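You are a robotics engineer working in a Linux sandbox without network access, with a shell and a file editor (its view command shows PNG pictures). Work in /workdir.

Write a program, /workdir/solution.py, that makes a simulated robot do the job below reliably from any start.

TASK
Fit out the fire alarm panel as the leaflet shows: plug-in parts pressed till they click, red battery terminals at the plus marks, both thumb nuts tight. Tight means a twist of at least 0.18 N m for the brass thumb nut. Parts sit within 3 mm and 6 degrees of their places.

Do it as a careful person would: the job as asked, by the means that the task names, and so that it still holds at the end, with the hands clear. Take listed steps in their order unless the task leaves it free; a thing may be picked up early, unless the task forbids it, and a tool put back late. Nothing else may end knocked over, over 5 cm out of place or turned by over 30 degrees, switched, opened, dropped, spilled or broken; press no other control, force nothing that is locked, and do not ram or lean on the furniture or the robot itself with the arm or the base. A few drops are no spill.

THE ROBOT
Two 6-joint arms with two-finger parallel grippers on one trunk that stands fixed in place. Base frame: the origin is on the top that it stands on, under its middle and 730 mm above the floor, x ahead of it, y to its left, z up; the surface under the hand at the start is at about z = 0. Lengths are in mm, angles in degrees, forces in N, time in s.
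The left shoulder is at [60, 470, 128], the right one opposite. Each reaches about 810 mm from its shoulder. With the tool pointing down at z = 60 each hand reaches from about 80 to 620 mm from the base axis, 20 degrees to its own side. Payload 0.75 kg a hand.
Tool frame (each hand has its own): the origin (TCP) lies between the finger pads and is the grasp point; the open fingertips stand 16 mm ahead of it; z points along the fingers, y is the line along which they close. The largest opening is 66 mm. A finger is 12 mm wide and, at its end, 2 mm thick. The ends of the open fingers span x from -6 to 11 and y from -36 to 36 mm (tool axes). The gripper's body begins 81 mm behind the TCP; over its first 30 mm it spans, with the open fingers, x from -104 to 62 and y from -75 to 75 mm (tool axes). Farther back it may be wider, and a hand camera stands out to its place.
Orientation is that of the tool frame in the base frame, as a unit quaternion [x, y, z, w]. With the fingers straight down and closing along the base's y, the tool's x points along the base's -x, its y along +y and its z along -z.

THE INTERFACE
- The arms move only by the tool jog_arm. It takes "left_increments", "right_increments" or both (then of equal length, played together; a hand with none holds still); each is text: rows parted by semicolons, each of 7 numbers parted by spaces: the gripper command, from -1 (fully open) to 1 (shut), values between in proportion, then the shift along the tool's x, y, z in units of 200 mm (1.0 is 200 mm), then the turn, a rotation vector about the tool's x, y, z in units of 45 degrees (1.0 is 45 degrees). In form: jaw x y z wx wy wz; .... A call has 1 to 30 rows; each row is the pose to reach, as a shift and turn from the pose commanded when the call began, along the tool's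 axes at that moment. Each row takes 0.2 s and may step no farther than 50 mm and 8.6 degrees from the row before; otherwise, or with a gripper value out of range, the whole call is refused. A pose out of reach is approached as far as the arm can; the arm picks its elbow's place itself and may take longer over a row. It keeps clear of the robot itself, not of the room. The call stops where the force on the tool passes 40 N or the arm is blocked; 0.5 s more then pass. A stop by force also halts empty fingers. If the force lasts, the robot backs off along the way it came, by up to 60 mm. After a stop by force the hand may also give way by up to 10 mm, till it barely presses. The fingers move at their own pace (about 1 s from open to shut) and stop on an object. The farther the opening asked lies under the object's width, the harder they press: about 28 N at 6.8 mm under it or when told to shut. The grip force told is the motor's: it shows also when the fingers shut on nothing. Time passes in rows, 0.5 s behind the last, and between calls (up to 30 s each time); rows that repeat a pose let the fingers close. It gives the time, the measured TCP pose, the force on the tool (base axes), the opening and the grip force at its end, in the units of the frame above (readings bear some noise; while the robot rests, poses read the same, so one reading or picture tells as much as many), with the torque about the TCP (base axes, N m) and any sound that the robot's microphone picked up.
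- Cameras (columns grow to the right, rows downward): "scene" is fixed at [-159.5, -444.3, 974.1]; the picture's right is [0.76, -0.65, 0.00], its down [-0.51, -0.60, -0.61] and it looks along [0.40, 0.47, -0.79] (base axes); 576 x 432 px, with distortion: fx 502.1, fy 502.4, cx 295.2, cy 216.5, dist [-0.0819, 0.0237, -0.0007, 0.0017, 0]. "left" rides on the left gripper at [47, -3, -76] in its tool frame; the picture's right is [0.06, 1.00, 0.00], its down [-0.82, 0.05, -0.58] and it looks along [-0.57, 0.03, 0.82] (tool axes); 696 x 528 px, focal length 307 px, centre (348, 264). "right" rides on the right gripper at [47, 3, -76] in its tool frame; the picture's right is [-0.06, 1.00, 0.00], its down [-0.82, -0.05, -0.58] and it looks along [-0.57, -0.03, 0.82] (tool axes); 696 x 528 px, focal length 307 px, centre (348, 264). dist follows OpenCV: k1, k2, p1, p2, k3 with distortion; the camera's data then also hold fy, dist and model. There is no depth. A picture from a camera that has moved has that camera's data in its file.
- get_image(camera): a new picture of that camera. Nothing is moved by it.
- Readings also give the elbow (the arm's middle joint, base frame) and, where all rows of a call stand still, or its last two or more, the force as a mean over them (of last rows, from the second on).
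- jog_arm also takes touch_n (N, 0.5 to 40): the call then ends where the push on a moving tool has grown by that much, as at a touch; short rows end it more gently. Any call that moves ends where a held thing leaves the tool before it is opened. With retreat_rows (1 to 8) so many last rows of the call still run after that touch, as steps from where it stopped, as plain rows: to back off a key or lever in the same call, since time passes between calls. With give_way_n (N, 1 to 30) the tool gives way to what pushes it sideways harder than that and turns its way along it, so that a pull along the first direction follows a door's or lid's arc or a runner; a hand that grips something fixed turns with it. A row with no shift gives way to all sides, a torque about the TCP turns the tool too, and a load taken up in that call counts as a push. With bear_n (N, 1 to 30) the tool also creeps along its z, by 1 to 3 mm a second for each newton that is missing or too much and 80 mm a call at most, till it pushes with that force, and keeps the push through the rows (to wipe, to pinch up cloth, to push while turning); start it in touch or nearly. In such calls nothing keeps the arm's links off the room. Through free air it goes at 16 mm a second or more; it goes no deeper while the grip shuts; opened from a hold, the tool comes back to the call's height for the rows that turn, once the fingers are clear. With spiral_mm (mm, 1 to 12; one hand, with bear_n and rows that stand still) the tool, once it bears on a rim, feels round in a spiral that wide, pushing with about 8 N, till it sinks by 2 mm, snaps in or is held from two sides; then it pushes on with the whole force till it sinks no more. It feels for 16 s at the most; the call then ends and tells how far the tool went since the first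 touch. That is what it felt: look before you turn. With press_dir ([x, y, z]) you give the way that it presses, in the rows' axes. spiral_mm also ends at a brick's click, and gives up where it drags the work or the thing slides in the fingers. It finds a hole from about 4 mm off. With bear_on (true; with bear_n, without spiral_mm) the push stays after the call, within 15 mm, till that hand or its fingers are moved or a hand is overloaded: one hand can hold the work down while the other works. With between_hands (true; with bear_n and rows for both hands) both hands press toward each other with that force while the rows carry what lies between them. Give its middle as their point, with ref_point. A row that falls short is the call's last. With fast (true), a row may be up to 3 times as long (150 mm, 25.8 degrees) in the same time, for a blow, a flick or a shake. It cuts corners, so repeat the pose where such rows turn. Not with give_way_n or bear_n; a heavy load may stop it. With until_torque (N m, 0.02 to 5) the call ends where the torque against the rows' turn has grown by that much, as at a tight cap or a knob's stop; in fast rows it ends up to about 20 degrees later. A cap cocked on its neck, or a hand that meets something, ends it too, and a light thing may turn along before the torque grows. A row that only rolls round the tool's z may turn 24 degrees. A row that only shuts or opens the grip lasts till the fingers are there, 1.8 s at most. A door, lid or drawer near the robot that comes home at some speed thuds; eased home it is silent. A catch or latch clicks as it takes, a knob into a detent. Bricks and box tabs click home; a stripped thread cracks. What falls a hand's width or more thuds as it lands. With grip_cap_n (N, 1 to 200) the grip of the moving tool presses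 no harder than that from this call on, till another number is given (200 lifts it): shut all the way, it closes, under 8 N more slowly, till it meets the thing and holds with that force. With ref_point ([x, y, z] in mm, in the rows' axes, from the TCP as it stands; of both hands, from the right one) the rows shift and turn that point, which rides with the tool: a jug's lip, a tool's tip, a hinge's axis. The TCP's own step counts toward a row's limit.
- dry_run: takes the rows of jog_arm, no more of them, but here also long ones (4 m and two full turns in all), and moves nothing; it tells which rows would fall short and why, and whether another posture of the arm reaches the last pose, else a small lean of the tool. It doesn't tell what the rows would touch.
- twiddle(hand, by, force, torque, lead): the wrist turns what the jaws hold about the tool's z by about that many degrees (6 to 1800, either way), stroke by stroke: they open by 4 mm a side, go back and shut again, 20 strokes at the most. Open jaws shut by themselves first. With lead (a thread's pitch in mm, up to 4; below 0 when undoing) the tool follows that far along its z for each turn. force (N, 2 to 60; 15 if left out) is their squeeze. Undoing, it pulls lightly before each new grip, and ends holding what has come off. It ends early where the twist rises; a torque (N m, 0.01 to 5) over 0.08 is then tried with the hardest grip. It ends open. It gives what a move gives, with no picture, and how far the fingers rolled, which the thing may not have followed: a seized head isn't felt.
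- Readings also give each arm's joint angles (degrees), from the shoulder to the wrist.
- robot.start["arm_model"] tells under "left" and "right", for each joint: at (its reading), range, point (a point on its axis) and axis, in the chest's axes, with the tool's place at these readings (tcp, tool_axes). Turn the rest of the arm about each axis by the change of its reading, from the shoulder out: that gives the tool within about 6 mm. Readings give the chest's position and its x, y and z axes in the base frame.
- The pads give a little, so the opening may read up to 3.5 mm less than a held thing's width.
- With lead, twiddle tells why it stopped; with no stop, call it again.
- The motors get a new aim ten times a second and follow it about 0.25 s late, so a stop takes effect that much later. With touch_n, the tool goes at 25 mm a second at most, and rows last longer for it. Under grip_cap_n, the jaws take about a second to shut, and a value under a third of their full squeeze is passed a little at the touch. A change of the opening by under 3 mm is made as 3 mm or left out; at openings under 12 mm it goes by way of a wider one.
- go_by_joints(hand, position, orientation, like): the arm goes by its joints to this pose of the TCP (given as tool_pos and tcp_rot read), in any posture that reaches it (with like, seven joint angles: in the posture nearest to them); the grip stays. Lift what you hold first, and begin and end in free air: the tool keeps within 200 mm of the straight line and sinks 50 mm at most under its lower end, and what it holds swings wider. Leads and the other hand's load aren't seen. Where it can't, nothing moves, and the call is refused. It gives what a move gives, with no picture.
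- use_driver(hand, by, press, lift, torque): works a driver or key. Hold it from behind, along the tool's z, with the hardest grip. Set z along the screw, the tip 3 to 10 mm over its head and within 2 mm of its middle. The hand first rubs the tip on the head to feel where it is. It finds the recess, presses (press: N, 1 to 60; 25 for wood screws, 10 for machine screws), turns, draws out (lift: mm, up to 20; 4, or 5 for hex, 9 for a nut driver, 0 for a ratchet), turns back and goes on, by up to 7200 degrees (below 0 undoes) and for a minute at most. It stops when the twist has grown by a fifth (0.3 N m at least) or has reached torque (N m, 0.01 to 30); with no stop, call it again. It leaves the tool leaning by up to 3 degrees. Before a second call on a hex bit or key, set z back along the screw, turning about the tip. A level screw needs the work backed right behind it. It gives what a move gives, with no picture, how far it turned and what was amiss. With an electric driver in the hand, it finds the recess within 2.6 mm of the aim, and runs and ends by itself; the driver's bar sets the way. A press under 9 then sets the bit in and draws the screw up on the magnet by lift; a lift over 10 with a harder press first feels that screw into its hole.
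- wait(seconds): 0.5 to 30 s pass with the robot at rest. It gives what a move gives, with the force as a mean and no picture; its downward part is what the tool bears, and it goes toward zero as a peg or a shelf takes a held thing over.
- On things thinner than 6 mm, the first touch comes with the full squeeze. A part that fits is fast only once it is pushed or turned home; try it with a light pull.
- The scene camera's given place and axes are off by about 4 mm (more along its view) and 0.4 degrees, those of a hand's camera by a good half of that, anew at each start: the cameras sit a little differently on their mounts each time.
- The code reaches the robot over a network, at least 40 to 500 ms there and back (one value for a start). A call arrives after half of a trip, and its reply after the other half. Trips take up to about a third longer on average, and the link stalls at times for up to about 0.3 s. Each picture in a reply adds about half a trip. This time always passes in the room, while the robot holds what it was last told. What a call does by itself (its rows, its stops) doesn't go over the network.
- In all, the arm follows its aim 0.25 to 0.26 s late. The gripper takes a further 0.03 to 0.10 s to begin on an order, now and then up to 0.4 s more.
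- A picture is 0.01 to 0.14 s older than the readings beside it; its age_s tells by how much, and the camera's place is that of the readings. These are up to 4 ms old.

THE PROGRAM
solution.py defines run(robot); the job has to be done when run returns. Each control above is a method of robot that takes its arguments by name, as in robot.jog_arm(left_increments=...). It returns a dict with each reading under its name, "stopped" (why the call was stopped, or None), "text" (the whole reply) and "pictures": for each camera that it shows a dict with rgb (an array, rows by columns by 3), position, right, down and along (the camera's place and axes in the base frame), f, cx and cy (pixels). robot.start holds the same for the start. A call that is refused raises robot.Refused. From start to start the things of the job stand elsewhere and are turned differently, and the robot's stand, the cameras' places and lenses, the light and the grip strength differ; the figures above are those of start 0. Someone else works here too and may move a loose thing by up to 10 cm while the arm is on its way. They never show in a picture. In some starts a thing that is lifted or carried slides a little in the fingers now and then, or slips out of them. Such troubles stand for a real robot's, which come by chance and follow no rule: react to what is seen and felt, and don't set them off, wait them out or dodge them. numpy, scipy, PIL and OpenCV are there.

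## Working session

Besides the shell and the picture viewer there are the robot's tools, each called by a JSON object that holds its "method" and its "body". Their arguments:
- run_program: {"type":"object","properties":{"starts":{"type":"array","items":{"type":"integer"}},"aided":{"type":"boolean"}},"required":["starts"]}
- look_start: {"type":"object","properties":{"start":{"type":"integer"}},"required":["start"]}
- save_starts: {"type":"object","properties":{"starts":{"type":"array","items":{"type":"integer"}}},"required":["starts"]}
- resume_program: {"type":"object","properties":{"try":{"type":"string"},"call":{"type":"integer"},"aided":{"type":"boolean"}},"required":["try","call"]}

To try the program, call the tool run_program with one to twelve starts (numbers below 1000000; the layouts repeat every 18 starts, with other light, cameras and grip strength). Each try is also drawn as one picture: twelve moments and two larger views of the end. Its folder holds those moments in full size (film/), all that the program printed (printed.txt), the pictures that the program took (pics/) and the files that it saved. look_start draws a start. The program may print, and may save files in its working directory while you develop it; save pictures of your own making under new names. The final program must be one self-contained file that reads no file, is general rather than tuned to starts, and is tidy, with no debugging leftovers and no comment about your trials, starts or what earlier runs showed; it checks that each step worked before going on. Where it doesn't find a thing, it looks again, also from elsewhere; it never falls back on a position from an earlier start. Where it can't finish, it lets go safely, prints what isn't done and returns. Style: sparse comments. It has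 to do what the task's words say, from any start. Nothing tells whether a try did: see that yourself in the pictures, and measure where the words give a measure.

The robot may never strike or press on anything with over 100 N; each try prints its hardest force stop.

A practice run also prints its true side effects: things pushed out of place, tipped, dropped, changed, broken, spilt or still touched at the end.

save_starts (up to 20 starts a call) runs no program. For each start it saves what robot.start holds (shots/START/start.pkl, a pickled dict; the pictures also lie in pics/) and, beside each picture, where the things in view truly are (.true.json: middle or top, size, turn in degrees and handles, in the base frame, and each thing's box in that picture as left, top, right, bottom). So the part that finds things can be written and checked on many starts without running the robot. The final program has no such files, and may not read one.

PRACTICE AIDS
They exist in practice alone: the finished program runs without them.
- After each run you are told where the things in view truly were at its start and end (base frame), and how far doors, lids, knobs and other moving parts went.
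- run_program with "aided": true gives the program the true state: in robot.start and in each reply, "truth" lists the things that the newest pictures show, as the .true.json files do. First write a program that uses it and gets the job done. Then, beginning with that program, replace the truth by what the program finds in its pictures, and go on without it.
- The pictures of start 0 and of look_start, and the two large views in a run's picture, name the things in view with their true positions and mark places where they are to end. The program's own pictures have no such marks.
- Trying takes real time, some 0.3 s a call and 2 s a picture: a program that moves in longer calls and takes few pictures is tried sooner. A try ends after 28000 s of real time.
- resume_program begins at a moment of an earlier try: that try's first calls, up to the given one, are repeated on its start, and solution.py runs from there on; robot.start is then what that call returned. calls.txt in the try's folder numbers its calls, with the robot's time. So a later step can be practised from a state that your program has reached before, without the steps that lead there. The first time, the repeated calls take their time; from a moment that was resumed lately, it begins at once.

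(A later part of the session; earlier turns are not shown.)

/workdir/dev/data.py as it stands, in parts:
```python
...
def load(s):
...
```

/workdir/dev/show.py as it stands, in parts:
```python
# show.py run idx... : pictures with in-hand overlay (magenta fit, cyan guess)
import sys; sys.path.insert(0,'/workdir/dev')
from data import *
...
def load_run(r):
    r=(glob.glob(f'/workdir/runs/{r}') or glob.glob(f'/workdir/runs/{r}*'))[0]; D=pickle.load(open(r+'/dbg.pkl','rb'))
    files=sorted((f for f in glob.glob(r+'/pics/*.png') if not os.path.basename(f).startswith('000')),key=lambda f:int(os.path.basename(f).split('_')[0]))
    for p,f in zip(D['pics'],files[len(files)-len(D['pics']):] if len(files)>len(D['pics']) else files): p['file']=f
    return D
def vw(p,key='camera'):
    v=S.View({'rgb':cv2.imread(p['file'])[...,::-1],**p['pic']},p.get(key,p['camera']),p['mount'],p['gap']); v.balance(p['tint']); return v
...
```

```bash
cd /workdir; cat > /tmp/d.py <<'E'
import pickle,numpy as np,itertools,sys
np.set_printoptions(suppress=True,linewidth=220,precision=2)
for s in sys.argv[1:]:
    L=pickle.load(open(f'runs/013_start{s}/L.pkl','rb'))
    L=[l for l in L if l['tag']!='go']
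    for key,g in itertools.groupby(L,key=lambda l:l['tag'][:3]):
        g=list(g); d=lambda w:np.array([l['q']-l['qc'] for l in g if l['tag'][3]==w])
        e=lambda w:np.array([l['T'][:3,3]-l['C'][:3,3] for l in g if l['tag'][3]==w])
        j=0 if key[1]=='t' else 1
        print(key[0][:2],key[1],key[2],'up',d('up')[:,j],'down',d('down')[:,j],'el',d('down')[:,2],'wait',(d('wait')-d('down'))[:,j],'z',e('down')[:,2].round(1),(e('wait')-e('down'))[:,2].round(1),(e('wait2')-e('wait')[:1])[:,2].round(1))
E
python3 /tmp/d.py 0 3 | sed 's/  */ /g'
```

```text
(445, 60) z 1 up [1.35 1.14 1.07] down [2.15 1.95 1.9 ] el [-1.69 -1.7 -1.92] wait [-0.05 -0.03 -0.08] z [-12.3 -10.3 -8.6] [-0.4 -0. -0.2] [0.7]
(445, 60) z 2 up [1.04 0.85 0.83] down [1.82 1.7 1.64] el [-1.42 -1.62 -1.11] wait [-0.03 -0.07 -0.03] z [-10.4 -8.2 -10.3] [-0. 0. -0.3] [0.4]
(445, 60) z 4 up [0.85 0.76 0.69] down [1.62 1.52 1.54] el [-1.32 -1.02 -1.8 ] wait [-0.02 -0. -0.03] z [-9. -9.5 -5.7] [ 0.2 0. -0.1] [0.4]
(445, 60) z 8 up [0.78 0.96 0.87] down [1.6 1.73 1.72] el [-2.42 -1.62 -1.63] wait [ 0.03 -0.01 -0.06] z [-3. -8.5 -8.4] [-1.8 0.1 0. ] [-0.2]
(445, 60) z 15 up [0.94 0.83] down [1.7 1.61] el [-1.61 -1.43] wait [-0. 0.] z [-8.3 -8.3] [ 0. -0.2] [0.2]
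(445, 60) z 30 up [0.77 0.74] down [1.54 1.6 ] el [-1.2 -2.1] wait [-0.04 -0.06] z [-8.9 -4.7] [0. 0.1] [0.2]
(445, 60) r 1 up [0.39 0.52 0.82] down [2.36 2.22 2.47] el [-1.68 -1.39 -1.85] wait [-0.27 -0.17 -0.17] z [-14.4 -14.5 -14.6] [-0.1 0.1 0.4] [0.9]
(445, 60) r 3 up [0.53 0.56 0.68] down [2.09 2.43 2.23] el [-1.12 -1.81 -1.52] wait [-0.08 -0.22 -0.08] z [-14.7 -14.4 -14. ] [0.3 0.1 0.2] [0.5]
(445, 60) r 8 up [0.52 1.35 0.75] down [2.22 2.41 2.58] el [-1.42 -1.8 -2.02] wait [-0.02 -0.18 -0.08] z [-14.4 -14.3 -14.8] [0.2 0.1 0.3] [0.6]
(445, 60) t 1 up [0.17 0.21 0.11] down [-0.15 -0.13 -0.18] el [-0.63 -1.52 -1.13] wait [0.03 0.03 0.05] z [-14.6 -8.8 -9.8] [0.3 0.5 0.1] [0.6]
(445, 60) t 3 up [0.22 0.2 0.18] down [-0.19 -0.2 -0.23] el [-1.02 -1.12 -1.43] wait [0.01 0. 0.02] z [-9.5 -8. -6.2] [0.1 0.4 0.1] [0.5]
(445, 60) t 8 up [0.12 0.19 0.11] down [-0.22 -0.22 -0.22] el [-1.32 -1.11 -0.69] wait [ 0.03 0. -0.01] z [-6.7 -7.3 -8.6] [0.4 0.2 0.4] [0.6]
(330, 400) z 1 up [0.54 0.61 0.52] down [-0.37 -0.24 -0.14] el [-0.4 -0.55 -0.63] wait [ 0.01 0.03 -0. ] z [3.7 3.8 3.6] [-0.7 -0.4 -1. ] [-0.4]
(330, 400) z 2 up [0.52 0.71 0.55] down [-0.36 -0.22 -0.35] el [-0.55 -0.52 -0.51] wait [0.02 0.09 0.01] z [4.3 3.5 4.1] [-0.2 -0.5 -0.3] [-0.7]
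(330, 400) z 4 up [0.7 0.65 0.43] down [-0.26 -0.37 -0.44] el [-0.54 -0.46 -0.43] wait [-0. 0.13 0.01] z [3.8 3.9 4.2] [-0.4 -0.7 -0.4] [-0.4]
(330, 400) z 8 up [0.52 0.44 0.62] down [-0.32 -0.45 -0.35] el [-0.4 -0.42 -0.42] wait [-0.02 0.01 -0.01] z [3.4 4.1 3.7] [-0.2 -0.4 -0.4] [-0.4]
(330, 400) z 15 up [0.52 0.59] down [-0.36 -0.26] el [-0.42 -0.62] wait [-0.02 0.01] z [3.7 4.2] [-0.3 -0.4] [-0.4]
(330, 400) z 30 up [0.58 0.39] down [-0.35 -0.28] el [-0.54 -0.46] wait [0.03 0.04] z [4.2 3.5] [-0.3 -0.3] [-0.3]
(330, 400) r 1 up [-0.3 -0.21 -0.32] down [0.67 0.85 0.75] el [-0.71 -0.54 -0.43] wait [-0.12 -0.05 -0.17] z [ 0.1 -1.6 -1.6] [-0.2 0.1 0.3] [0.1]
(330, 400) r 3 up [-0.22 -0.27 -0.35] down [0.65 0.63 0.46] el [-0.43 -0.44 -0.15] wait [-0.03 -0.06 -0.01] z [-1.1 -1. -1.5] [-0.3 0.1 -0. ] [-0.]
(330, 400) r 8 up [-0.21 -0.4 -0.31] down [0.43 0.56 0.54] el [-0.44 -0.33 -0.55] wait [-0.01 -0.06 -0.1 ] z [-0. -1.2 -0. ] [-0.2 0.1 -0.1] [-0.1]
(330, 400) t 1 up [0.34 0.27 0.26] down [-0.16 -0.17 -0.25] el [-0.36 -0.24 -0.2 ] wait [0. 0.09 0.01] z [-0.4 -0.6 -0.5] [-0. 0. -0.2] [-0.2]
(330, 400) t 3 up [0.19 0.2 0.29] down [-0.33 -0.29 -0.17] el [-0.12 -0.03 -0.05] wait [0.05 0.03 0.01] z [-0.6 -0.6 -0.4] [-0. 0.1 0.1] [-0.1]
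(330, 400) t 8 up [0.24 0.35 0.28] down [-0.29 -0.29 -0.3 ] el [-0.1 -0.03 -0.03] wait [0.03 0.04 0.03] z [ 0. -0. -0.] [0. 0. 0.] [-0.1]
(445, 60) z 1 up [1.16 0.54 0.92] down [1.97 1.68 2.08] el [-0.93 -1.63 -2.22] wait [-0.16 -0.02 -0.01] z [-14.5 -8. -8.9] [ 1.1 -0.4 -0.9] [0.4]
(445, 60) z 2 up [0.86 0.81 0.59] down [2.07 1.58 1.74] el [-1.84 -0.53 -1.3 ] wait [-0.03 -0.02 -0.03] z [-10.7 -12.7 -10.3] [ 0.2 0.3 -0.2] [0.1]
(445, 60) z 4 up [0.81 0.92 0.91] down [1.99 2.09 2.03] el [-2. -1.52 -1.62] wait [-0.02 -0.01 -0.04] z [ -9.1 -12.6 -11.5] [-0.2 0.1 0.1] [0.3]
(445, 60) z 8 up [0.76 0.62 0.92] down [1.94 1.79 2.13] el [-1.33 -2.6 -2.2 ] wait [-0.05 -0.02 -0.01] z [-12.1 -4. -9.4] [ 0.3 -1.8 0.1] [0.3]
(445, 60) z 15 up [1.04 1.09] down [2.18 2.01] el [-1.81 -1.23] wait [-0.05 -0.03] z [-12. -13.3] [0.3 0.3] [0.1]
(445, 60) z 30 up [0.81 0.64] down [1.9 1.81] el [-1.81 -1.82] wait [-0.04 -0.01] z [-9.3 -8.3] [0. 0.1] [-1.3]
(445, 60) r 1 up [0.83 0.75 0.93] down [2.63 2.69 2.64] el [-2.37 -2.51 -2.48] wait [-0.07 -0.08 -0.08] z [-13.5 -13.3 -13. ] [-0.6 -0.3 -0.5] [0.6]
(445, 60) r 3 up [0.15 0.76 0.45] down [2.24 2.42 2.49] el [-1.69 -1.82 -1.92] wait [-0.04 -0.04 -0.3 ] z [-13.1 -14.3 -14.5] [ 0. -0.1 0.8] [0.7]
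(445, 60) r 8 up [1. 0.72 0.86] down [2.31 2.49 2.31] el [-1.72 -2.01 -1.62] wait [-0.07 -0.1 -0.2 ] z [-13.7 -14. -14.3] [ 0.2 -0. 0.5] [0.5]
(445, 60) t 1 up [0.21 0.19 0.29] down [-0.15 -0.16 -0.16] el [-1.12 -1.49 -1.74] wait [0.01 0.03 0.03] z [-12.7 -9. -7.3] [0.3 0.3 0.1] [0.7]
(445, 60) t 3 up [0.24 0.25 0.2 ] down [-0.07 -0.16 -0.21] el [-1.64 -1.4 -1.45] wait [0.01 0.02 0.01] z [-7.3 -7.6 -6.6] [-0.1 0.2 0.1] [0.]
(445, 60) t 8 up [0.16 0.17 0.2 ] down [-0.13 -0.23 -0.11] el [-1.18 -1.52 -1.75] wait [0.01 0. 0.03] z [-7.8 -4.7 -3.2] [-0. 0.1 0.2] [0.]
(335, 130) z 1 up [0.44 0.57 0.59] down [-0.35 -0.26 -0.21] el [-0.49 -0.52 -0.46] wait [ 0.07 0.07 -0. ] z [5. 4.6 3.9] [-0.8 -0.9 -1. ] [-0.4]
(335, 130) z 2 up [0.67 0.67 0.65] down [-0.2 -0.18 -0.17] el [-0.62 -0.64 -0.63] wait [0. 0.02 0.02] z [4.5 4.6 4.5] [-0.5 -0.3 -0.3] [-0.5]
(335, 130) z 4 up [0.66 0.67 0.68] down [-0.18 -0.15 -0.15] el [-0.53 -0.59 -0.51] wait [ 0.01 -0.01 0. ] z [4. 4.1 3.7] [-0.2 -0.3 -0.4] [-0.7]
(335, 130) z 8 up [0.69 0.75 0.71] down [-0.15 -0.12 -0.09] el [-0.6 -0.25 -0.65] wait [-0.01 0.01 0.01] z [4.1 2.1 3.9] [-0.3 -0.1 -0.3] [-0.7]
(335, 130) z 15 up [0.73 0.79] down [-0.12 -0.1 ] el [-0.57 -0.75] wait [0.01 0.01] z [3.7 4.4] [-0.1 -0.2] [-0.5]
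(335, 130) z 30 up [0.73 0.75] down [-0.08 -0.09] el [-0.62 -0.42] wait [ 0. -0.02] z [3.7 2.7] [-0.1 -0.2] [-0.5]
(335, 130) r 1 up [-0.25 -0.24 -0.28] down [1.17 1.23 1.2 ] el [-0.35 -0.53 -0.47] wait [-0.05 -0.04 -0.07] z [-7.2 -6.8 -6.8] [ 0.2 -0.1 -0.2] [0.2]
(335, 130) r 3 up [-0.33 -0.33 -0.36] down [1.15 1.14 1.14] el [-0.63 -0.63 -0.49] wait [-0.02 -0.01 -0.03] z [-5.6 -5.6 -6.3] [ 0.1 -0. -0.1] [0.1]
(335, 130) r 8 up [-0.18 -0.27 -0.29] down [1.32 1.21 1.18] el [-0.83 -0.53 -0.83] wait [-0.05 -0.01 -0.07] z [-5.9 -6.6 -4.9] [0.2 0.1 0.1] [0.1]
(335, 130) t 1 up [0.16 0.17 0.36] down [-0.18 0.01 0.02] el [-0.39 -0.31 -0.24] wait [0.05 0.01 0.01] z [-6.5 -5.7 -5.2] [0.2 0.1 0.1] [0.2]
(335, 130) t 3 up [0.29 0.16 0.26] down [-0.11 -0.04 -0.04] el [-0.24 -0.23 -0.21] wait [-0. 0. 0.] z [-4.9 -4.3 -3.8] [0.2 0.1 0.1] [0.2]
(335, 130) t 8 up [0.23 0.3 0.32] down [-0.13 -0.2 -0.14] el [-0.26 -0.24 -0.25] wait [0.02 0.01 0.05] z [-3.3 -2.8 -2.6] [0. 0. 0.1] [0.2]
```

```bash
cd /workdir; for s in 9 10 11 12; do echo == $s; grep -E "PLAN thumb|TRIAL thumb|TWIDDLE|SEATED thumb|BAR|SEATED clamp|BATT|SEATED batt" runs/012_start$s/log.txt | sed 's/  */ /g; s/\[.stopped., .text.*//; s/u \[0. 0.\] in 0.0 dip 1.0 inset 1.2 f 2//' | cut -c1-330; done; grep -A14 "PLAN fuse cover.*True" runs/012_start10/log.txt | grep -E "TRIAL|PRESS|LEVEL|SEATED" | head; grep -E "cover" runs/012_start10/log.txt | sed 's/  */ /g'| cut -c1-250
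```

```text
== 9
690/371 BATT [-0.52 -0.44 -9.9 0.32 -0.04 0. ] [4.03 4.66 2.6 ]
693/375 SEATED battery 72 [ 0.91 0.89 0.74 -0. ] [-1.77 -0.57 0.89 -0.07 2.1 -0.06] 
756/411 BATT [ 0.08 0.62 -9.81 0.12 -0.37 0.08] [1.69 0.92 8.2 ]
759/415 SEATED battery 77 [ 0.83 0.91 0.79 -0. ] [-1.01 -0.28 0.68 -0.63 0.7 0.07] 
792/433 BAR [ 0.61 -0.04 -17.53 -0.38 -0.41 -0.03] [ 0.21 -0.5 4.7 ]
796/437 SEATED clamp bar 80 [ 0.82 0.89 0.7 -0. ] [-0.6 -0.14 1.46 -1.42 -1.66 -0.06] 
796/437 PLAN thumb nut right cost 0.1 26.0 40.0 [-261.9 -21.36 9. ] (0, 0, 1) -> [ 0. -50. 65.8] True [82. 28. 91. -0. 60. 50.] [52. 39. 59. -0. 81. -8.]
830/448 PLAN thumb nut right cost 0.1 26.0 40.0 [-264.09 -19.92 9. ] (0, 0, 1) -> [ 0. -50. 65.8] True [82. 28. 91. -0. 60. 51.] [52. 39. 59. -0. 81. -8.]
868/462 TRIAL thumb nut straight FAIL  err [0. 0.] | [-0.56 1.22 4.7 ] [1. 1. 1.] | [1.13 1.48 3.27] [-0. 2. 14.] | [ 0.32 -0.58 -0.1 ] 7s 
897/465 TWIDDLE 0 28s [ 0.84 0.07 -6.91 0.29 -0.93 0.38] [2.36 3.13 0.3 ] 38.9 -8.081822395940073 None ['fingers rolled: 360.0', 'strokes: 4'] 
922/467 TWIDDLE 1 26s [ 1.03 0.38 -13.7 0.36 -1.51 7.22] [-1.29 -0.42 -1.2 ] 39.1 -14.844761484196294 the twist at the wrist rose to the torque asked for ['fingers rolled: 161.0', 'strokes: 4', 'stopped: the twist at the wrist rose to the torque asked for'] 
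925/471 SEATED thumb nut 90 [ 0.66 0.93 1. -0. ] [ 0.05 0.38 5.22 0.96 0.18 -3.83] 
925/471 PLAN thumb nut right cost 0.0 26.0 40.0 [-267.61 -169.55 9. ] (0, 0, 1) -> [ 0. -155. 65.8] True [ 79. 5. 127. -0. 47. 13.] [44. 22. 86. -0. 70. 14.]
948/483 TRIAL thumb nut straight FAIL  err [0. 0.] | [-0.29 -0.11 3.05] [-1. -0. 1.] | [ 0.28 0.36 -1.24] [-1. -0. 8.] | [-0.03 -0.01 -0.21] 7s 
978/486 TWIDDLE 0 29s [ 0.34 -0.01 -3.59 -0.15 -0.31 1.41] [ 0.31 -0.7 -0.6 ] 38.6 13.121421730095088 None ['fingers rolled: 360.0', 'strokes: 4'] 
1044/488 TWIDDLE 1 66s [ 0.09 0.29 -11.06 0.75 2.15 -135.76] [-0.2 0.1 -0.5] 38.6 150.33396168621462 None ['fingers rolled: 1040.0', 'strokes: 7'] 
1084/490 TWIDDLE 2 40s [-39.86 3.06 -9.42 -0.75 -0.25 -4.06] [-1.08 -1.42 -0.3 ] 66.0 23.91492852678733 the force on the tool changed by as much as was asked; the commanded pose is now the measured one ['stopped: the force on the tool changed by as much as was asked; the commanded pose is now the measured one', 'fingers rolled: 
1088/494 SEATED thumb nut 97 [1. 0. 0. 1.] [ 0.77 -0.05 -0.13 -1.2 0.09 0.67] 
== 10
375/168 BATT [-0.92 1.04 -9.57 0.44 0.14 -0.3 ] [-3.01 -1.69 3.5 ]
378/172 SEATED battery 42 [ 0.99 0.94 0.75 -0. ] [-0.98 0.08 0.54 -0.25 0.66 0.24] 
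473/231 BATT [ 1.31 0.86 -9.14 0.04 0.15 0.05] [2.81 1.89 3.8 ]
477/235 SEATED battery 49 [ 0.98 0.96 0.75 -0. ] [-0.78 -1.11 1.16 -1.06 2.04 -0.22] 
502/248 BAR [ 0.51 0.29 -17.73 0.49 0.32 -0.24] [-1.2 0.1 4.9]
506/252 SEATED clamp bar 52 [ 0.91 0.97 0.53 -0. ] [ 0.85 0.9 0.99 -1.21 -0.11 -0.06] 
506/252 PLAN thumb nut right cost 0.0 26.0 40.0 [-151.93 -140.01 9. ] (0, 0, 1) -> [ 0. -50. 65.8] True [ 63. 16. 111. -3. 54. -9.] [ 53. 40. 56. -3. 85. -13.]
527/264 TRIAL thumb nut straight FAIL  err [0. 0.] | [-0.86 0.1 0.08] [0. 2. 1.] | [-1.28 -0.11 -1.25] [-2. -2. 6.] | [-0.16 0.36 -0.12] 7s 
564/267 TWIDDLE 0 36s [ -2.87 0.08 -14.24 -1.06 -0.41 -105.61] [-1.61 -2.99 -1.5 ] 58.7 92.49682769747555 None ['fingers rolled: 360.0', 'strokes: 4'] 
633/269 TWIDDLE 1 70s [ 19.09 -9.06 -17.39 0.44 -0.39 -65.33] [3.3 0.89 1. ] 65.7 49.907665199995996 None ['fingers rolled: 116.0', 'strokes: 3'] 
640/271 TWIDDLE 2 6s [ 24.46 -9.99 -18.57 -0.38 -0.58 -67.94] [3.31 1.69 2.9 ] 0.0 52.1560443577393 the jaws are shut, and hold nothing ['fingers rolled: 0.0', 'strokes: 0', 'stopped: the jaws are shut, and hold nothing'] 
643/275 SEATED thumb nut 59 [ 0.65 0.96 1. -0. ] [ 0.18 -0.08 4.71 -0.79 -0.63 0.22] 
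643/275 PLAN thumb nut right cost 1.3 26.0 40.0 [-238.2 -56.65 9. ] (0, 0, -1) -> [-245. -61. 18.] False [79. 23. 99. -3. 59. 12.] [ 79. 22. 100. -3. 58. 13.]
672/278 PLAN thumb nut right cost 0.0 26.0 40.0 [-239.1 -56.83 9. ] (0, 0, 1) -> [ 0. -155. 65.8] True [79. 23. 99. -3. 59. 10.] [45. 24. 84. -3. 73. 9.]
690/290 TRIAL thumb nut straight FAIL  err [0. 0.] | [ 0.64 -0.08 2.6 ] [-1. 1. 1.] | [-0.38 0.37 -0.8 ] [-1. -2. 10.] | [ 0.15 0.32 -0.08] 7s 
721/293 TWIDDLE 0 29s [-1.26 -1.77 -7.28 0.05 0.46 1.09] [ 1.3 0.1 -0.4] 38.7 7.495713546961125 None ['fingers rolled: 360.0', 'strokes: 4'] 
786/295 TWIDDLE 1 66s [ -0.93 1.27 -9.64 0.37 2.6 -135.77] [-0.5 0. -0.6] 38.7 144.30833092349474 None ['fingers rolled: 1040.0', 'strokes: 7'] 
842/297 TWIDDLE 2 55s [ -0.29 2.71 -13.24 0.15 -0.49 30.7 ] [-0.2 -0.1 0.3] 65.9 -21.697386130458096 the twist at the wrist rose to the torque asked for ['fingers rolled: 215.0', 'strokes: 4', 'stopped: the twist at the wrist rose to the torque asked for'] 
845/301 SEATED thumb nut 67 [ 0.74 0.97 1. -0. ] [-0.08 0.49 1.67 0.73 -0.34 2.9 ] 
== 11
527/189 BATT [ 0.57 -0.19 -11.62 -0.21 0.25 0.2 ] [ 3.76 5.92 -1.5 ]
531/193 SEATED battery 55 [ 0.78 0.87 0.73 -0. ] [-3.34 -0.35 1.93 -0.18 4.49 -0.1 ] 
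625/240 BATT [ 0.14 0.69 -10.34 -0.05 0.25 -0.07] [1.59 1.11 1.8 ]
629/244 SEATED battery 63 [ 0.97 0.87 0.72 -0. ] [-0.24 0.38 0.59 -0.6 0.91 -0.05] 
668/261 BAR [ 0.92 -0.12 -17.3 0.71 0.58 -0.11] [ 0.3 -0.3 6.8]
673/265 SEATED clamp bar 66 [ 0.9 0.91 0.66 -0. ] [ 0.26 0.91 1.29 -1.85 0.48 -0.24] 
673/265 PLAN thumb nut right cost 0.0 26.0 40.0 [-167.53 -124.56 9. ] (0, 0, 1) -> [ 0. -50. 65.8] True [ 67. 17. 109. -5. 53. -8.] [ 54. 40. 56. -5. 83. -10.]
697/276 TRIAL thumb nut straight FAIL  err [0. 0.] | [0.73 1.06 3.1 ] [1. 0. 0.] | [0.81 1.03 1.75] [-0. -0. 8.] | [ 0.18 -0.05 -0.27] 9s 
721/279 TWIDDLE 0 22s [-12.17 1.39 -0.69 -0.06 0.67 21. ] [ 0. -0.3 -0.3] 0.0 -29.70067432289481 the grip shut on nothing ['fingers rolled: 160.0', 'strokes: 2', 'stopped: the grip shut on nothing'] 
726/283 SEATED thumb nut 71 [0 0 0 0] [0. 0. 0. 0. 0. 0.] 
726/283 PLAN thumb nut right cost 0.0 26.0 40.0 [-228.82 -140.34 9. ] (0, 0, 1) -> [ 0. -155. 65.8] True [ 75. 12. 118. -5. 50. -5.] [46. 24. 85. -5. 71. 12.]
750/294 TRIAL thumb nut straight FAIL  err [0. 0.] | [-0.7 -0.15 4.24] [-0. 2. 1.] | [-0.77 -0.42 -1.26] [ 1. -5. 9.] | [-0.28 0. -0.19] 9s 
781/297 TWIDDLE 0 29s [-0.51 -1.66 -6.14 -0.26 -0.15 1.14] [-0.8 -0.3 -0.8] 39.5 11.493588048144744 None ['fingers rolled: 360.0', 'strokes: 4'] 
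844/299 TWIDDLE 1 63s [ -1.29 -0.31 -11.07 -0.22 4.17 -135.97] [-1.09 -1.71 0.7 ] 66.0 148.71276492592247 None ['fingers rolled: 680.0', 'strokes: 5'] 
953/301 TWIDDLE 2 109s [-31.8 -17.21 -16.08 0.37 2.37 -29.4 ] [0.8 0. 0.8] 0.0 45.60840868561407 the grip shut on nothing ['fingers rolled: 681.0', 'strokes: 6', 'stopped: the grip shut on nothing'] 
957/305 SEATED thumb nut 78 [0.85 0.94 0.91 0. ] [-0.1 0.06 1.4 -0.83 0.54 -1. ] 
== 12
369/148 BATT [-1.85 0.38 -9.07 0.08 -0.06 0. ] [-1.77 -4.71 3.6 ]
372/152 SEATED battery 49 [ 0.75 0.94 0.78 -0. ] [-4.58 0.71 3.27 -0.4 5.15 -0.53] 
568/279 BATT [ 0.17 1.02 -8.42 0.21 -0.42 -0.13] [-0.39 -1.1 -1.5 ]
571/283 SEATED battery 65 [ 0.69 0.94 0.79 -0. ] [-3.87 1.11 2.67 -0.35 4.61 -0.5 ] 
596/296 BAR [ 0.43 0.14 -16.84 0.08 0.34 -0.01] [ 0.41 -1.2 4.6 ]
599/300 SEATED clamp bar 68 [ 0.91 0.88 0.68 -0. ] [-1.4 1.49 2. -1.09 -1.04 -0. ] 
599/300 PLAN thumb nut right cost 0.0 26.0 40.0 [-167. -42.79 9. ] (0, 0, 1) -> [ 0. -50. 65.8] True [68. 28. 91. 3. 62. 10.] [50. 39. 58. 3. 83. -9.]
618/311 TRIAL thumb nut straight FAIL  err [0. 0.] | [ 0.86 -0.88 3.75] [-0. 1. 0.] | [ 0.48 -0.57 -1.16] [-3. -4. 8.] | [-0.22 0.25 -0.22] 6s 
647/314 TWIDDLE 0 29s [-0.15 -1. -6.86 -0.03 0.48 1.1 ] [ 0. -0.7 0.4] 38.6 -10.038569632300645 None ['fingers rolled: 360.0', 'strokes: 4'] 
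695/316 TWIDDLE 1 48s [ 1.35 -0.06 -13.27 0.39 -0.36 3.46] [ 2.79 2.52 -0.4 ] 38.8 -12.269199196767563 the twist at the wrist rose to the torque asked for ['fingers rolled: 540.0', 'strokes: 6', 'stopped: the twist at the wrist rose to the torque asked for'] 
697/320 SEATED thumb nut 74 [ 0.65 0.93 1. -0. ] [ 0.23 1.42 3.25 3.57 0.43 -1.01] 
697/320 PLAN thumb nut right cost 0.0 26.0 40.0 [-175.65 -107.95 9. ] (0, 0, 1) -> [ 0. -155. 65.8] True [ 65. 18. 108. 3. 55. -13.] [42. 22. 86. 3. 72. 13.]
718/332 TRIAL thumb nut straight FAIL  err [0. 0.] | [0.37 0.3 3.12] [-0. 1. 1.] | [ 0.25 0.53 -2.06] [-1. 0. 13.] | [ 0.39 0.09 -0.21] 6s 
747/335 TWIDDLE 0 29s [ 0.33 0.05 -4.18 0.76 -0.15 1.03] [ 2.19 1.91 -0.7 ] 38.8 12.612666533782287 None ['fingers rolled: 360.0', 'strokes: 4'] 
813/337 TWIDDLE 1 65s [ 0.58 1.54 -7.06 0.1 5.09 -136.23] [-1.29 -1.31 -0.4 ] 38.8 149.8509043503485 None ['fingers rolled: 1040.0', 'strokes: 7'] 
876/339 TWIDDLE 2 63s [ 1.15 0.73 -10.47 0.03 4.93 -133.99] [0.69 1.1 0.1 ] 38.8 147.49946550106475 None ['fingers rolled: 900.0', 'strokes: 6'] 
914/341 TWIDDLE 3 38s [-11.64 -16.1 -11.98 -0.47 0.9 -38.97] [-0.1 -0.4 -0.7] 39.1 54.427914150007496 it turns too hard, or the strokes slip, at about 0.17 N m ['fingers rolled: 123.0', 'strokes: 4', 'stopped: it turns too hard, or the strokes slip, at about 0.17 N m'] 
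917/345 SEATED thumb nut 82 [0.73 0.93 1. 0.01] [ 0.52 0.22 -0.76 -0.71 1.05 0.33] 
62/29 new fuse cover [-231.38 -160.2 15.5 ] (0, 0, 1) 0.95 []
160/52 PLAN fuse cover right cost 2.8 38.0 52.0 [-232.45 -160.96 15.5 ] (0, 0, 1) -> [-270. -136. 0.] False [ 73. 7. 122. -3. 52. 9.] [ 81. 10. 118. -3. 53. 15.]
174/54 TROUBLE the fuse cover is not where it was
177/55 survey right [-221.28 -140.36 169.38] 189.3 ['fuse cover']
180/57 new fuse cover [-232.62 -159.64 15.5 ] (0, 0, 1) 0.79 []
180/57 PLAN fuse cover right cost 2.8 38.0 52.0 [-232.62 -159.64 15.5 ] (0, 0, 1) -> [-270. -136. 0.] False [ 73. 7. 121. -3. 52. 9.] [ 81. 10. 118. -3. 53. 15.]
185/59 TROUBLE the fuse cover is not where it was
188/60 survey right [-221.28 -140.36 169.38] 189.6 ['fuse cover']
190/62 new fuse cover [-232.49 -159.76 15.5 ] (0, 0, 1) 0.69 []
190/62 PLAN fuse cover right cost 2.8 38.0 52.0 [-232.49 -159.76 15.5 ] (0, 0, 1) -> [-270. -136. 0.] False [ 73. 7. 121. -3. 52. 9.] [ 81. 10. 118. -3. 53. 15.]
196/64 TROUBLE the fuse cover is not where it was
199/65 survey right [-221.28 -140.36 169.38] 189.8 ['fuse cover']
202/67 new fuse cover [-232.94 -159.75 15.5 ] (0, 0, 1) 0.82 []
202/67 PLAN fuse cover right cost 2.8 38.0 52.0 [-232.94 -159.75 15.5 ] (0, 0, 1) -> [-270. -136. 0.] False [ 74. 7. 121. -3. 52. 9.] [ 81. 10. 118. -3. 53. 15.]
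224/79 PLAN fuse cover left cost 0.8 38.0 52.0 [-270. -136. 15.5] (0, 0, 1) -> [-58. 102. 9.8] True [ 82. 55. 40. 6. 77. 137.] [ 56. 33. 80. -6. 76. -36.]
265/97 TRIAL fuse cover straight OK u [0. 0.] in 0.0 dip 1.6900000000000002 inset 1.5 f 1.0 err [ 0. -0.] | [-0.44 1.23 3.52] [1. 0. 1.] | [-0.5 0.67 -4.63] [0. 1. 3.] | [0.07 0.12 0.29] 8s 
276/106 TRIAL fuse cover touch FAIL u [ 1. -1.] in -0.2 dip 1.1700000000000002 inset 1.5 f 2.5 err [0. 0.] | [ 1.12 -1.31 1.69] [1. 0. 1.] | [ 0.78 -1.67 -2.42] [ 0. -1. 5.] | [-1.43 0.7 -2.38] [ 5. -0. 0.] | [-1.55 0.74 -2.2 ] [ 3. -1. 10.] | [ 1.97
287/113 TRIAL fuse cover straight FAIL u [0. 0.] in 0.0 dip 1.6900000000000002 inset 1.5 f 2.5 err [-0. 0.] | [-1.08 0.29 2.03] [1. 0. 1.] | [-0.93 0.2 -0.68] [-1. -3. 8.] | [-0.18 0.24 0.56] 8s 
300/122 TRIAL fuse cover touch OK u [-1. -1.] in 1.4 dip 1.1700000000000002 inset 1.5 f 2.5 err [ 0.23 -0.34] | [-0.33 -2.36 1.26] [ 1. -1. 1.] | [-2.73 -1.68 -1.6 ] [-1. 0. 5.] | [-0.48 0.45 -1.58] [-3. -3. 0.] | [-0.29 0.33 -3.99] [-2. -2. 3.] | [ 
303/124 PRESS fuse cover 8 [-1.26 -0.01 -4.4 -0.09 0.08 0.01] [ 1.79 -3.61 3.6 ] 
304/125 PRESS fuse cover 14 [-1.53 -0.26 -4.9 -0.11 0.19 -0.02] [ 0.1 -0.3 9. ] 
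305/126 PRESS fuse cover 20 [-1.58 -0.08 -5.15 -0.13 0.2 0. ] [ 1.69 -3.11 13.5 ] 
308/130 SEATED fuse cover 36 [0 0 0 0] [0. 0. 0. 0. 0. 0.] 
```

View /workdir/runs/012_start10/film.png

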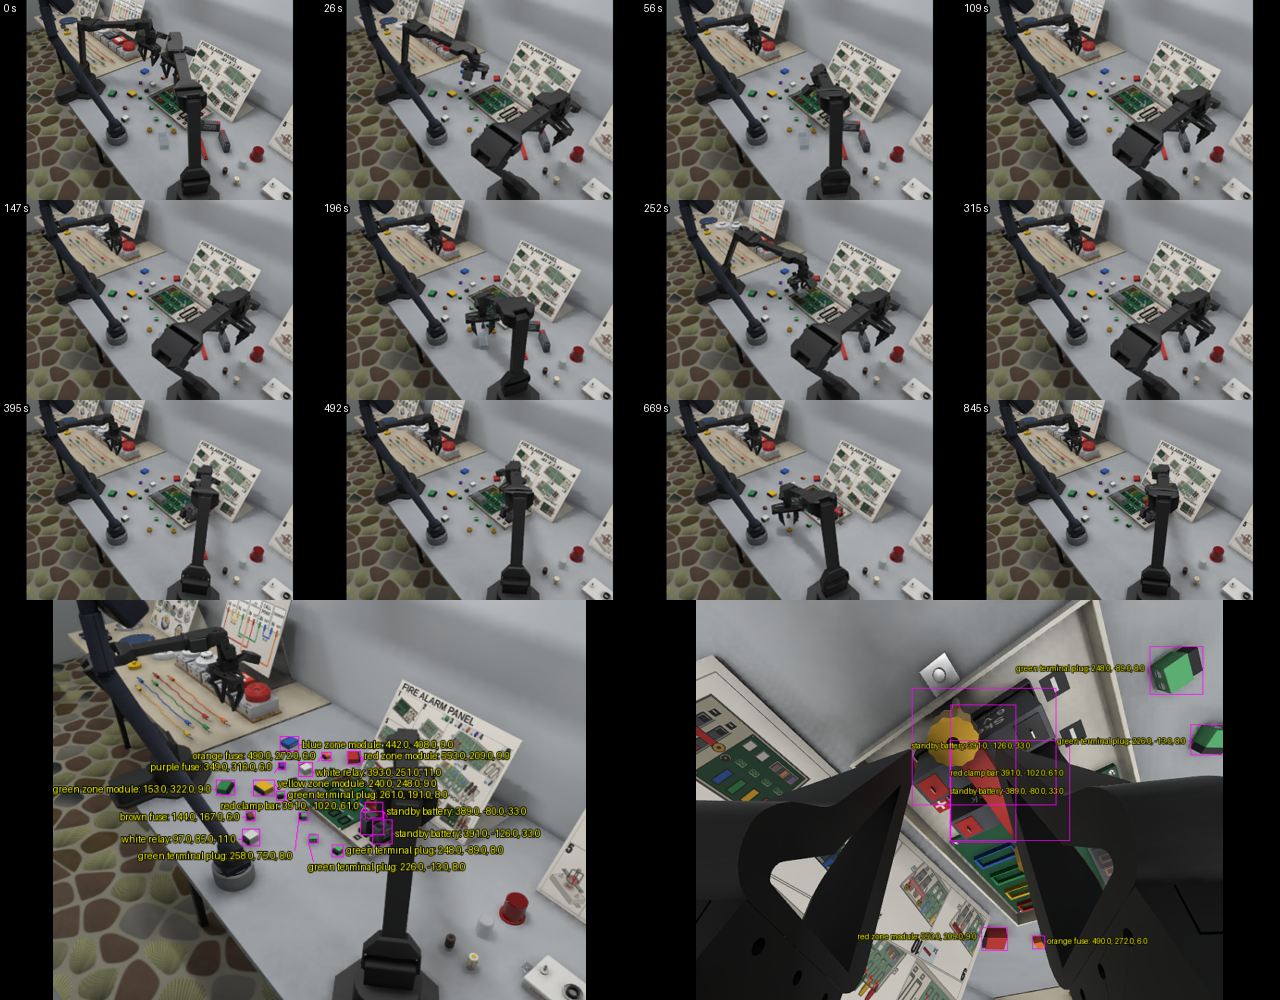

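```bash
cd /workdir; grep -E "in hand|panel [0-9]|hover|TWIDDLE|TRIAL thumb" runs/012_start11/log.txt | tail -22 | cut -c1-110 | sed 's/  */ /g'; python3 dev/show.py 012_start11 67 68 69 70 71 73 74 75 76 77 78 && cp /tmp/m.png /tmp/m1.png; python3 dev/show.py 012_start9 86 87 88 89 90 92 93 94 95 96 97
```

```text
591/223 panel 61 right 0.77 425 doubt 0.7 tool [0.07 1.06 1.16 0. 0.16 0.1 ]
608/232 in hand 62 0.91 [-0.11 -0.11 -0.17 0.12 -0.43 0.06] 0.98
608/232 panel 62 right 0.78 418 doubt 0.7 tool [-0.44 0.33 -0.54 -0.26 0.27 0.13]
629/244 panel 63 right 0.56 653 doubt 0.7 tool [-0.25 0.16 0.05 0.07 0.01 0.11]
635/246 hover 64 [0.93 0.94 0.9 0.03] [ 3.35 -1.02 0.52 0.02 0.99 -0.25]
646/251 in hand 65 0.90 [-0.33 -0.05 -0.42 0.01 -0.43 0.17] 0.98
646/251 panel 65 right 0.65 606 doubt 0.7 tool [-0.37 -1.53 -0.29 0.52 0.09 0.13]
673/265 panel 66 right 0.51 852 doubt 0.7 tool [ 0.25 -1. 0.33 0.15 0.18 0.11]
678/267 hover 67 [0.61 0.93 1. 0.07] [ 1.27 2.06 -0.47 0. 0.02 1.03]
688/272 in hand 68 0.76 [ 0.34 0.07 -1.55 -0.34 -0.55 0.04] 0.90
688/272 panel 68 right 0.73 1006 doubt 0.7 tool [-1.48 -0.6 -0.37 0.12 -0.17 -0.02]
697/276 TRIAL thumb nut straight FAIL u [0. 0.] in 0.0 dip 1.0 inset 1.2 f 2 err [0. 0.] | [0.73 1.06 3.1 ] [1
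721/279 TWIDDLE 0 22s [-12.17 1.39 -0.69 -0.06 0.67 21. ] [ 0. -0.3 -0.3] 0.0 -29.70067432289481 the 
726/283 panel 71 right 0.69 884 doubt 0.8 tool [-0.79 -1.22 -0.03 0.17 0.13 0.05]
731/285 hover 72 [0.62 0.94 1. 0.07] [-1.23 1.66 -0.8 -0.02 0.01 -1.68]
741/290 in hand 73 0.62 [ 0.49 -0.03 -1.63 0.12 1.49 -0.07] 0.92
741/290 panel 73 right 0.69 601 doubt 0.8 tool [-0.18 0.21 -0.29 0.07 0.09 0.05]
750/294 TRIAL thumb nut straight FAIL u [0. 0.] in 0.0 dip 1.0 inset 1.2 f 2 err [0. 0.] | [-0.7 -0.15 4.24]
781/297 TWIDDLE 0 29s [-0.51 -1.66 -6.14 -0.26 -0.15 1.14] [-0.8 -0.3 -0.8] 39.5 11.493588048144744 None ['fi
844/299 TWIDDLE 1 63s [ -1.29 -0.31 -11.07 -0.22 4.17 -135.97] [-1.09 -1.71 0.7 ] 66.0 148.712764925
953/301 TWIDDLE 2 109s [-31.8 -17.21 -16.08 0.37 2.37 -29.4 ] [0.8 0. 0.8] 0.0 45.60840868561407 the gri
957/305 panel 78 right 0.63 703 doubt 0.7 tool [-0.39 0.3 -0. 0.11 -0.04 0.07]
```

View /tmp/m1.png

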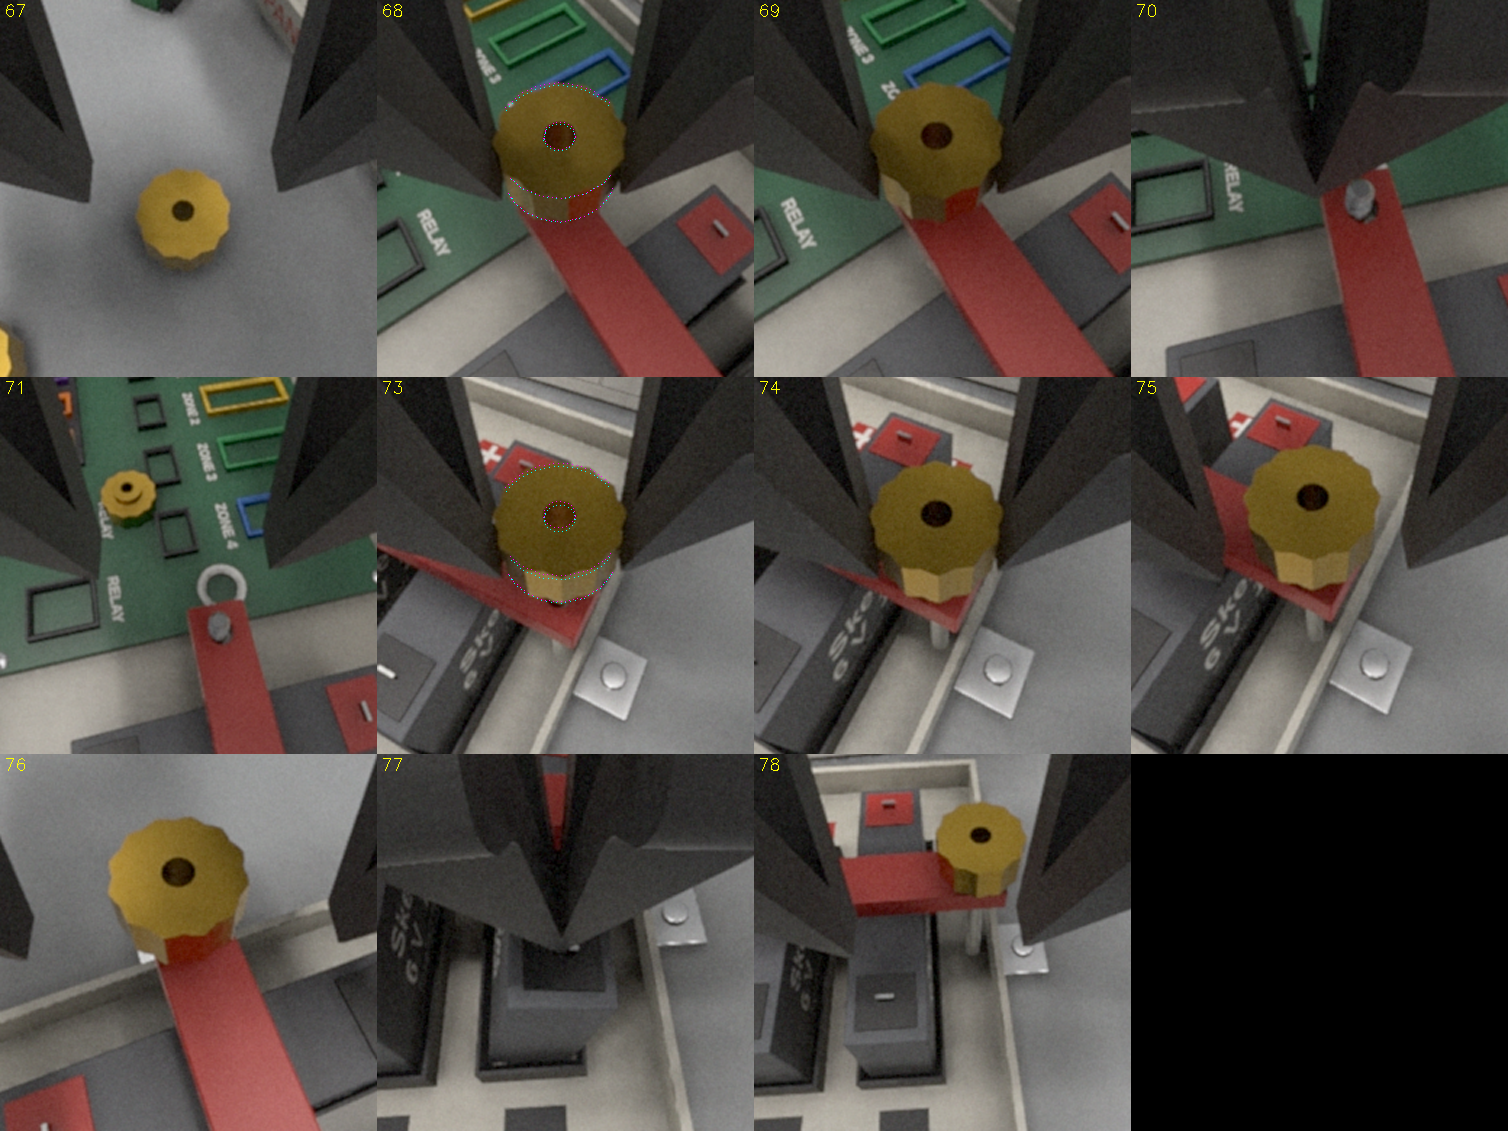

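View /tmp/m.png

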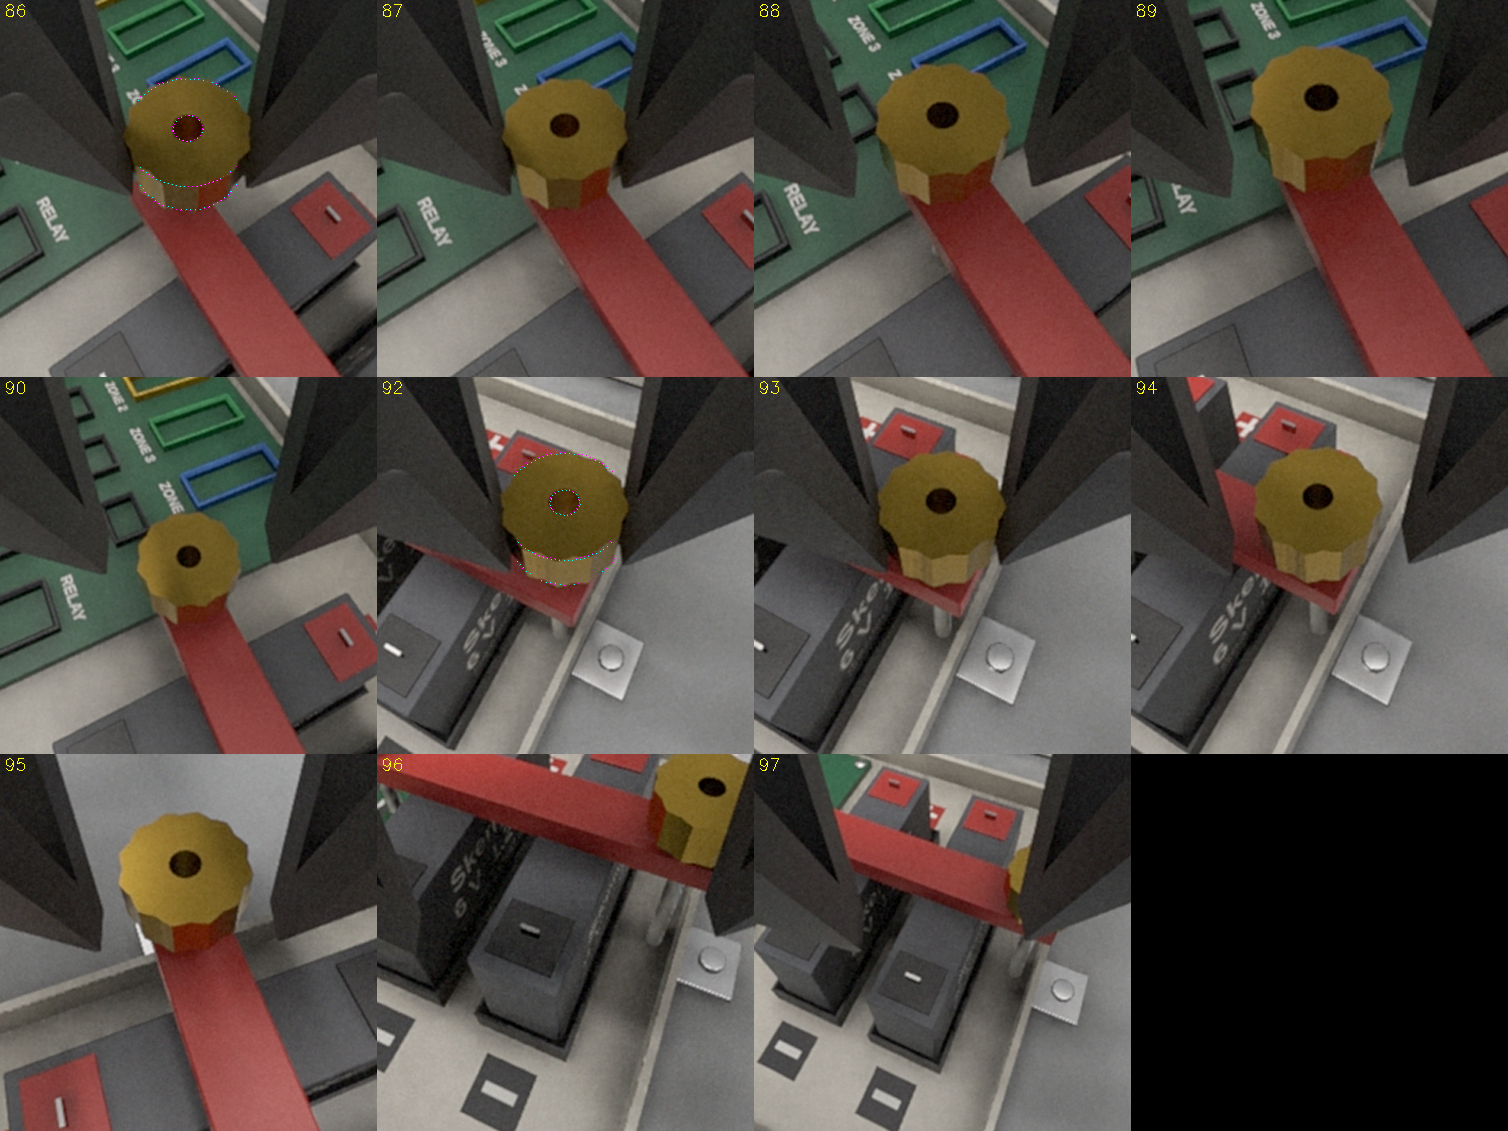

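```bash
cd /workdir
for s in 0 1 2 3 4 5 7 8 9 10 11 12; do echo -n "$s: "; grep -B1 "not where" runs/012_start$s/log.txt >/dev/null; grep -E "hover.*None" runs/012_start$s/log.txt | sed 's/.*hover//; s/None//; s/  */ /g' | tr '\n' ';'; echo; done
cat > /tmp/mm.py <<'E'
import sys; sys.path.insert(0,'/workdir/dev')
from show import *
ims=[]
for a in sys.argv[1:]:
    r,i=a.split(':'); D=load_run(r); p=D['pics'][int(i)]; v=vw(p); x0,y0,x1,y1=188,10,508,330
    im=cv2.resize(np.clip(v.image[y0:y1,x0:x1,::-1],0,255).astype(np.uint8),None,fx=1.15,fy=1.15,interpolation=cv2.INTER_CUBIC)
    im=np.ascontiguousarray(im[::-1,::-1]); cv2.putText(im,a,(4,16),0,.55,(0,255,255),1); ims.append(im)
while len(ims)%4: ims.append(ims[0]*0)
cv2.imwrite('/tmp/m.png',np.vstack([np.hstack(ims[i:i+4]) for i in range(0,len(ims),4)]))
E
sed -i "s#r=(glob.glob(f'/workdir/runs/{r}') or#r=(glob.glob(f'/workdir/runs/{r}') or#" dev/show.py; cp /tmp/mm.py dev/mm.py
```

```text
0: 
1:  28 [0.51 0.86 1. 0.08] ; 31 [0.49 0.86 1. 0.07] ; 33 [0.54 0.86 1. 0.06] ; 35 [0.52 0.85 1. 0.08] ; 38 [0.48 0.86 1. 0.07] ; 46 [0.55 0.87 1. 0.04] ; 48 [0.5 0.87 1. 0.04] ; 50 [0.54 0.86 1. 0.05] ;
2: 
3:  28 [0 0 0 0] ; 29 [0 0 0 0] ; 31 [0 0 0 0] ;
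4:  17 [0 0 0 0] ; 19 [0 0 0 0] ; 21 [0.54 0.8 1. 0.05] ; 23 [0 0 0 0] ;
5: 
7: 
8:  27 [0 0 0 0] ; 47 [0.53 0.87 1. 0.12] ; 77 [0.66 0.92 1. 0.21] ; 79 [0.67 0.92 1. 0.19] ; 81 [0.69 0.9 1. 0.19] ; 83 [0.69 0.91 1. 0.17] ; 85 [0.69 0.92 1. 0.19] ; 87 [0.62 0.91 1. 0.2 ] ; 89 [0.66 0.92 1. 0.2 ] ; 91 [0.67 0.91 1. 0.2 ] ;
9:  18 [0.42 0.62 1. 0.03] ; 20 [0.49 0.55 1. 0.16] ; 22 [0.32 0.59 1. 0.11] ; 24 [0.38 0.55 1. 0.15] ; 26 [0.53 0.54 1. 0.06] ; 28 [0.52 0.54 1. 0.17] ; 30 [0.36 0.59 1. 0.19] ; 32 [0.42 0.58 1. 0.19] ; 34 [0.28 0.59 1. 0.1 ] ; 36 [0.53 0.52 1. 0.13] ; 81 [0.55 0.95 1. 0.07] ;
10:  21 [0.47 0.85 1. 0.04] ; 23 [0.32 0.75 1. 0.11] ; 25 [0.29 0.82 1. 0.12] ; 60 [0.46 0.94 1. 0.11] ;
11:  17 [0 0 0 0] ; 19 [0.35 0.73 1. 0.07] ; 29 [0.37 0.72 1. 0.17] ; 31 [0.55 0.73 1. 0.18] ; 33 [0.47 0.75 1. 0.07] ; 37 [0.5 0.59 1. 0.03] ; 40 [0.46 0.56 1. 0.1 ] ; 43 [0.47 0.49 1. 0.11] ; 46 [0.42 0.59 1. 0.02] ;
12:  16 [0.28 0.67 1. 0.05] ; 18 [0.36 0.65 1. 0.12] ; 21 [0.3 0.65 1. 0.11] ; 24 [0.34 0.66 1. 0.13] ; 26 [0.46 0.67 1. 0.12] ; 28 [0.35 0.7 1. 0.11] ; 31 [0.39 0.68 1. 0.1 ] ; 34 [0.33 0.71 1. 0.06] ; 37 [0.41 0.64 1. 0.11] ; 41 [0.27 0.69 1. 0.04] ;
```

```bash
cd /workdir; python3 dev/mm.py 012_start1:28 012_start3:28 012_start4:17 012_start4:21 012_start8:27 012_start8:47 012_start8:77 012_start9:18 012_start10:21 012_start11:19 012_start11:37 012_start12:16
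```

```text
(no output)
```

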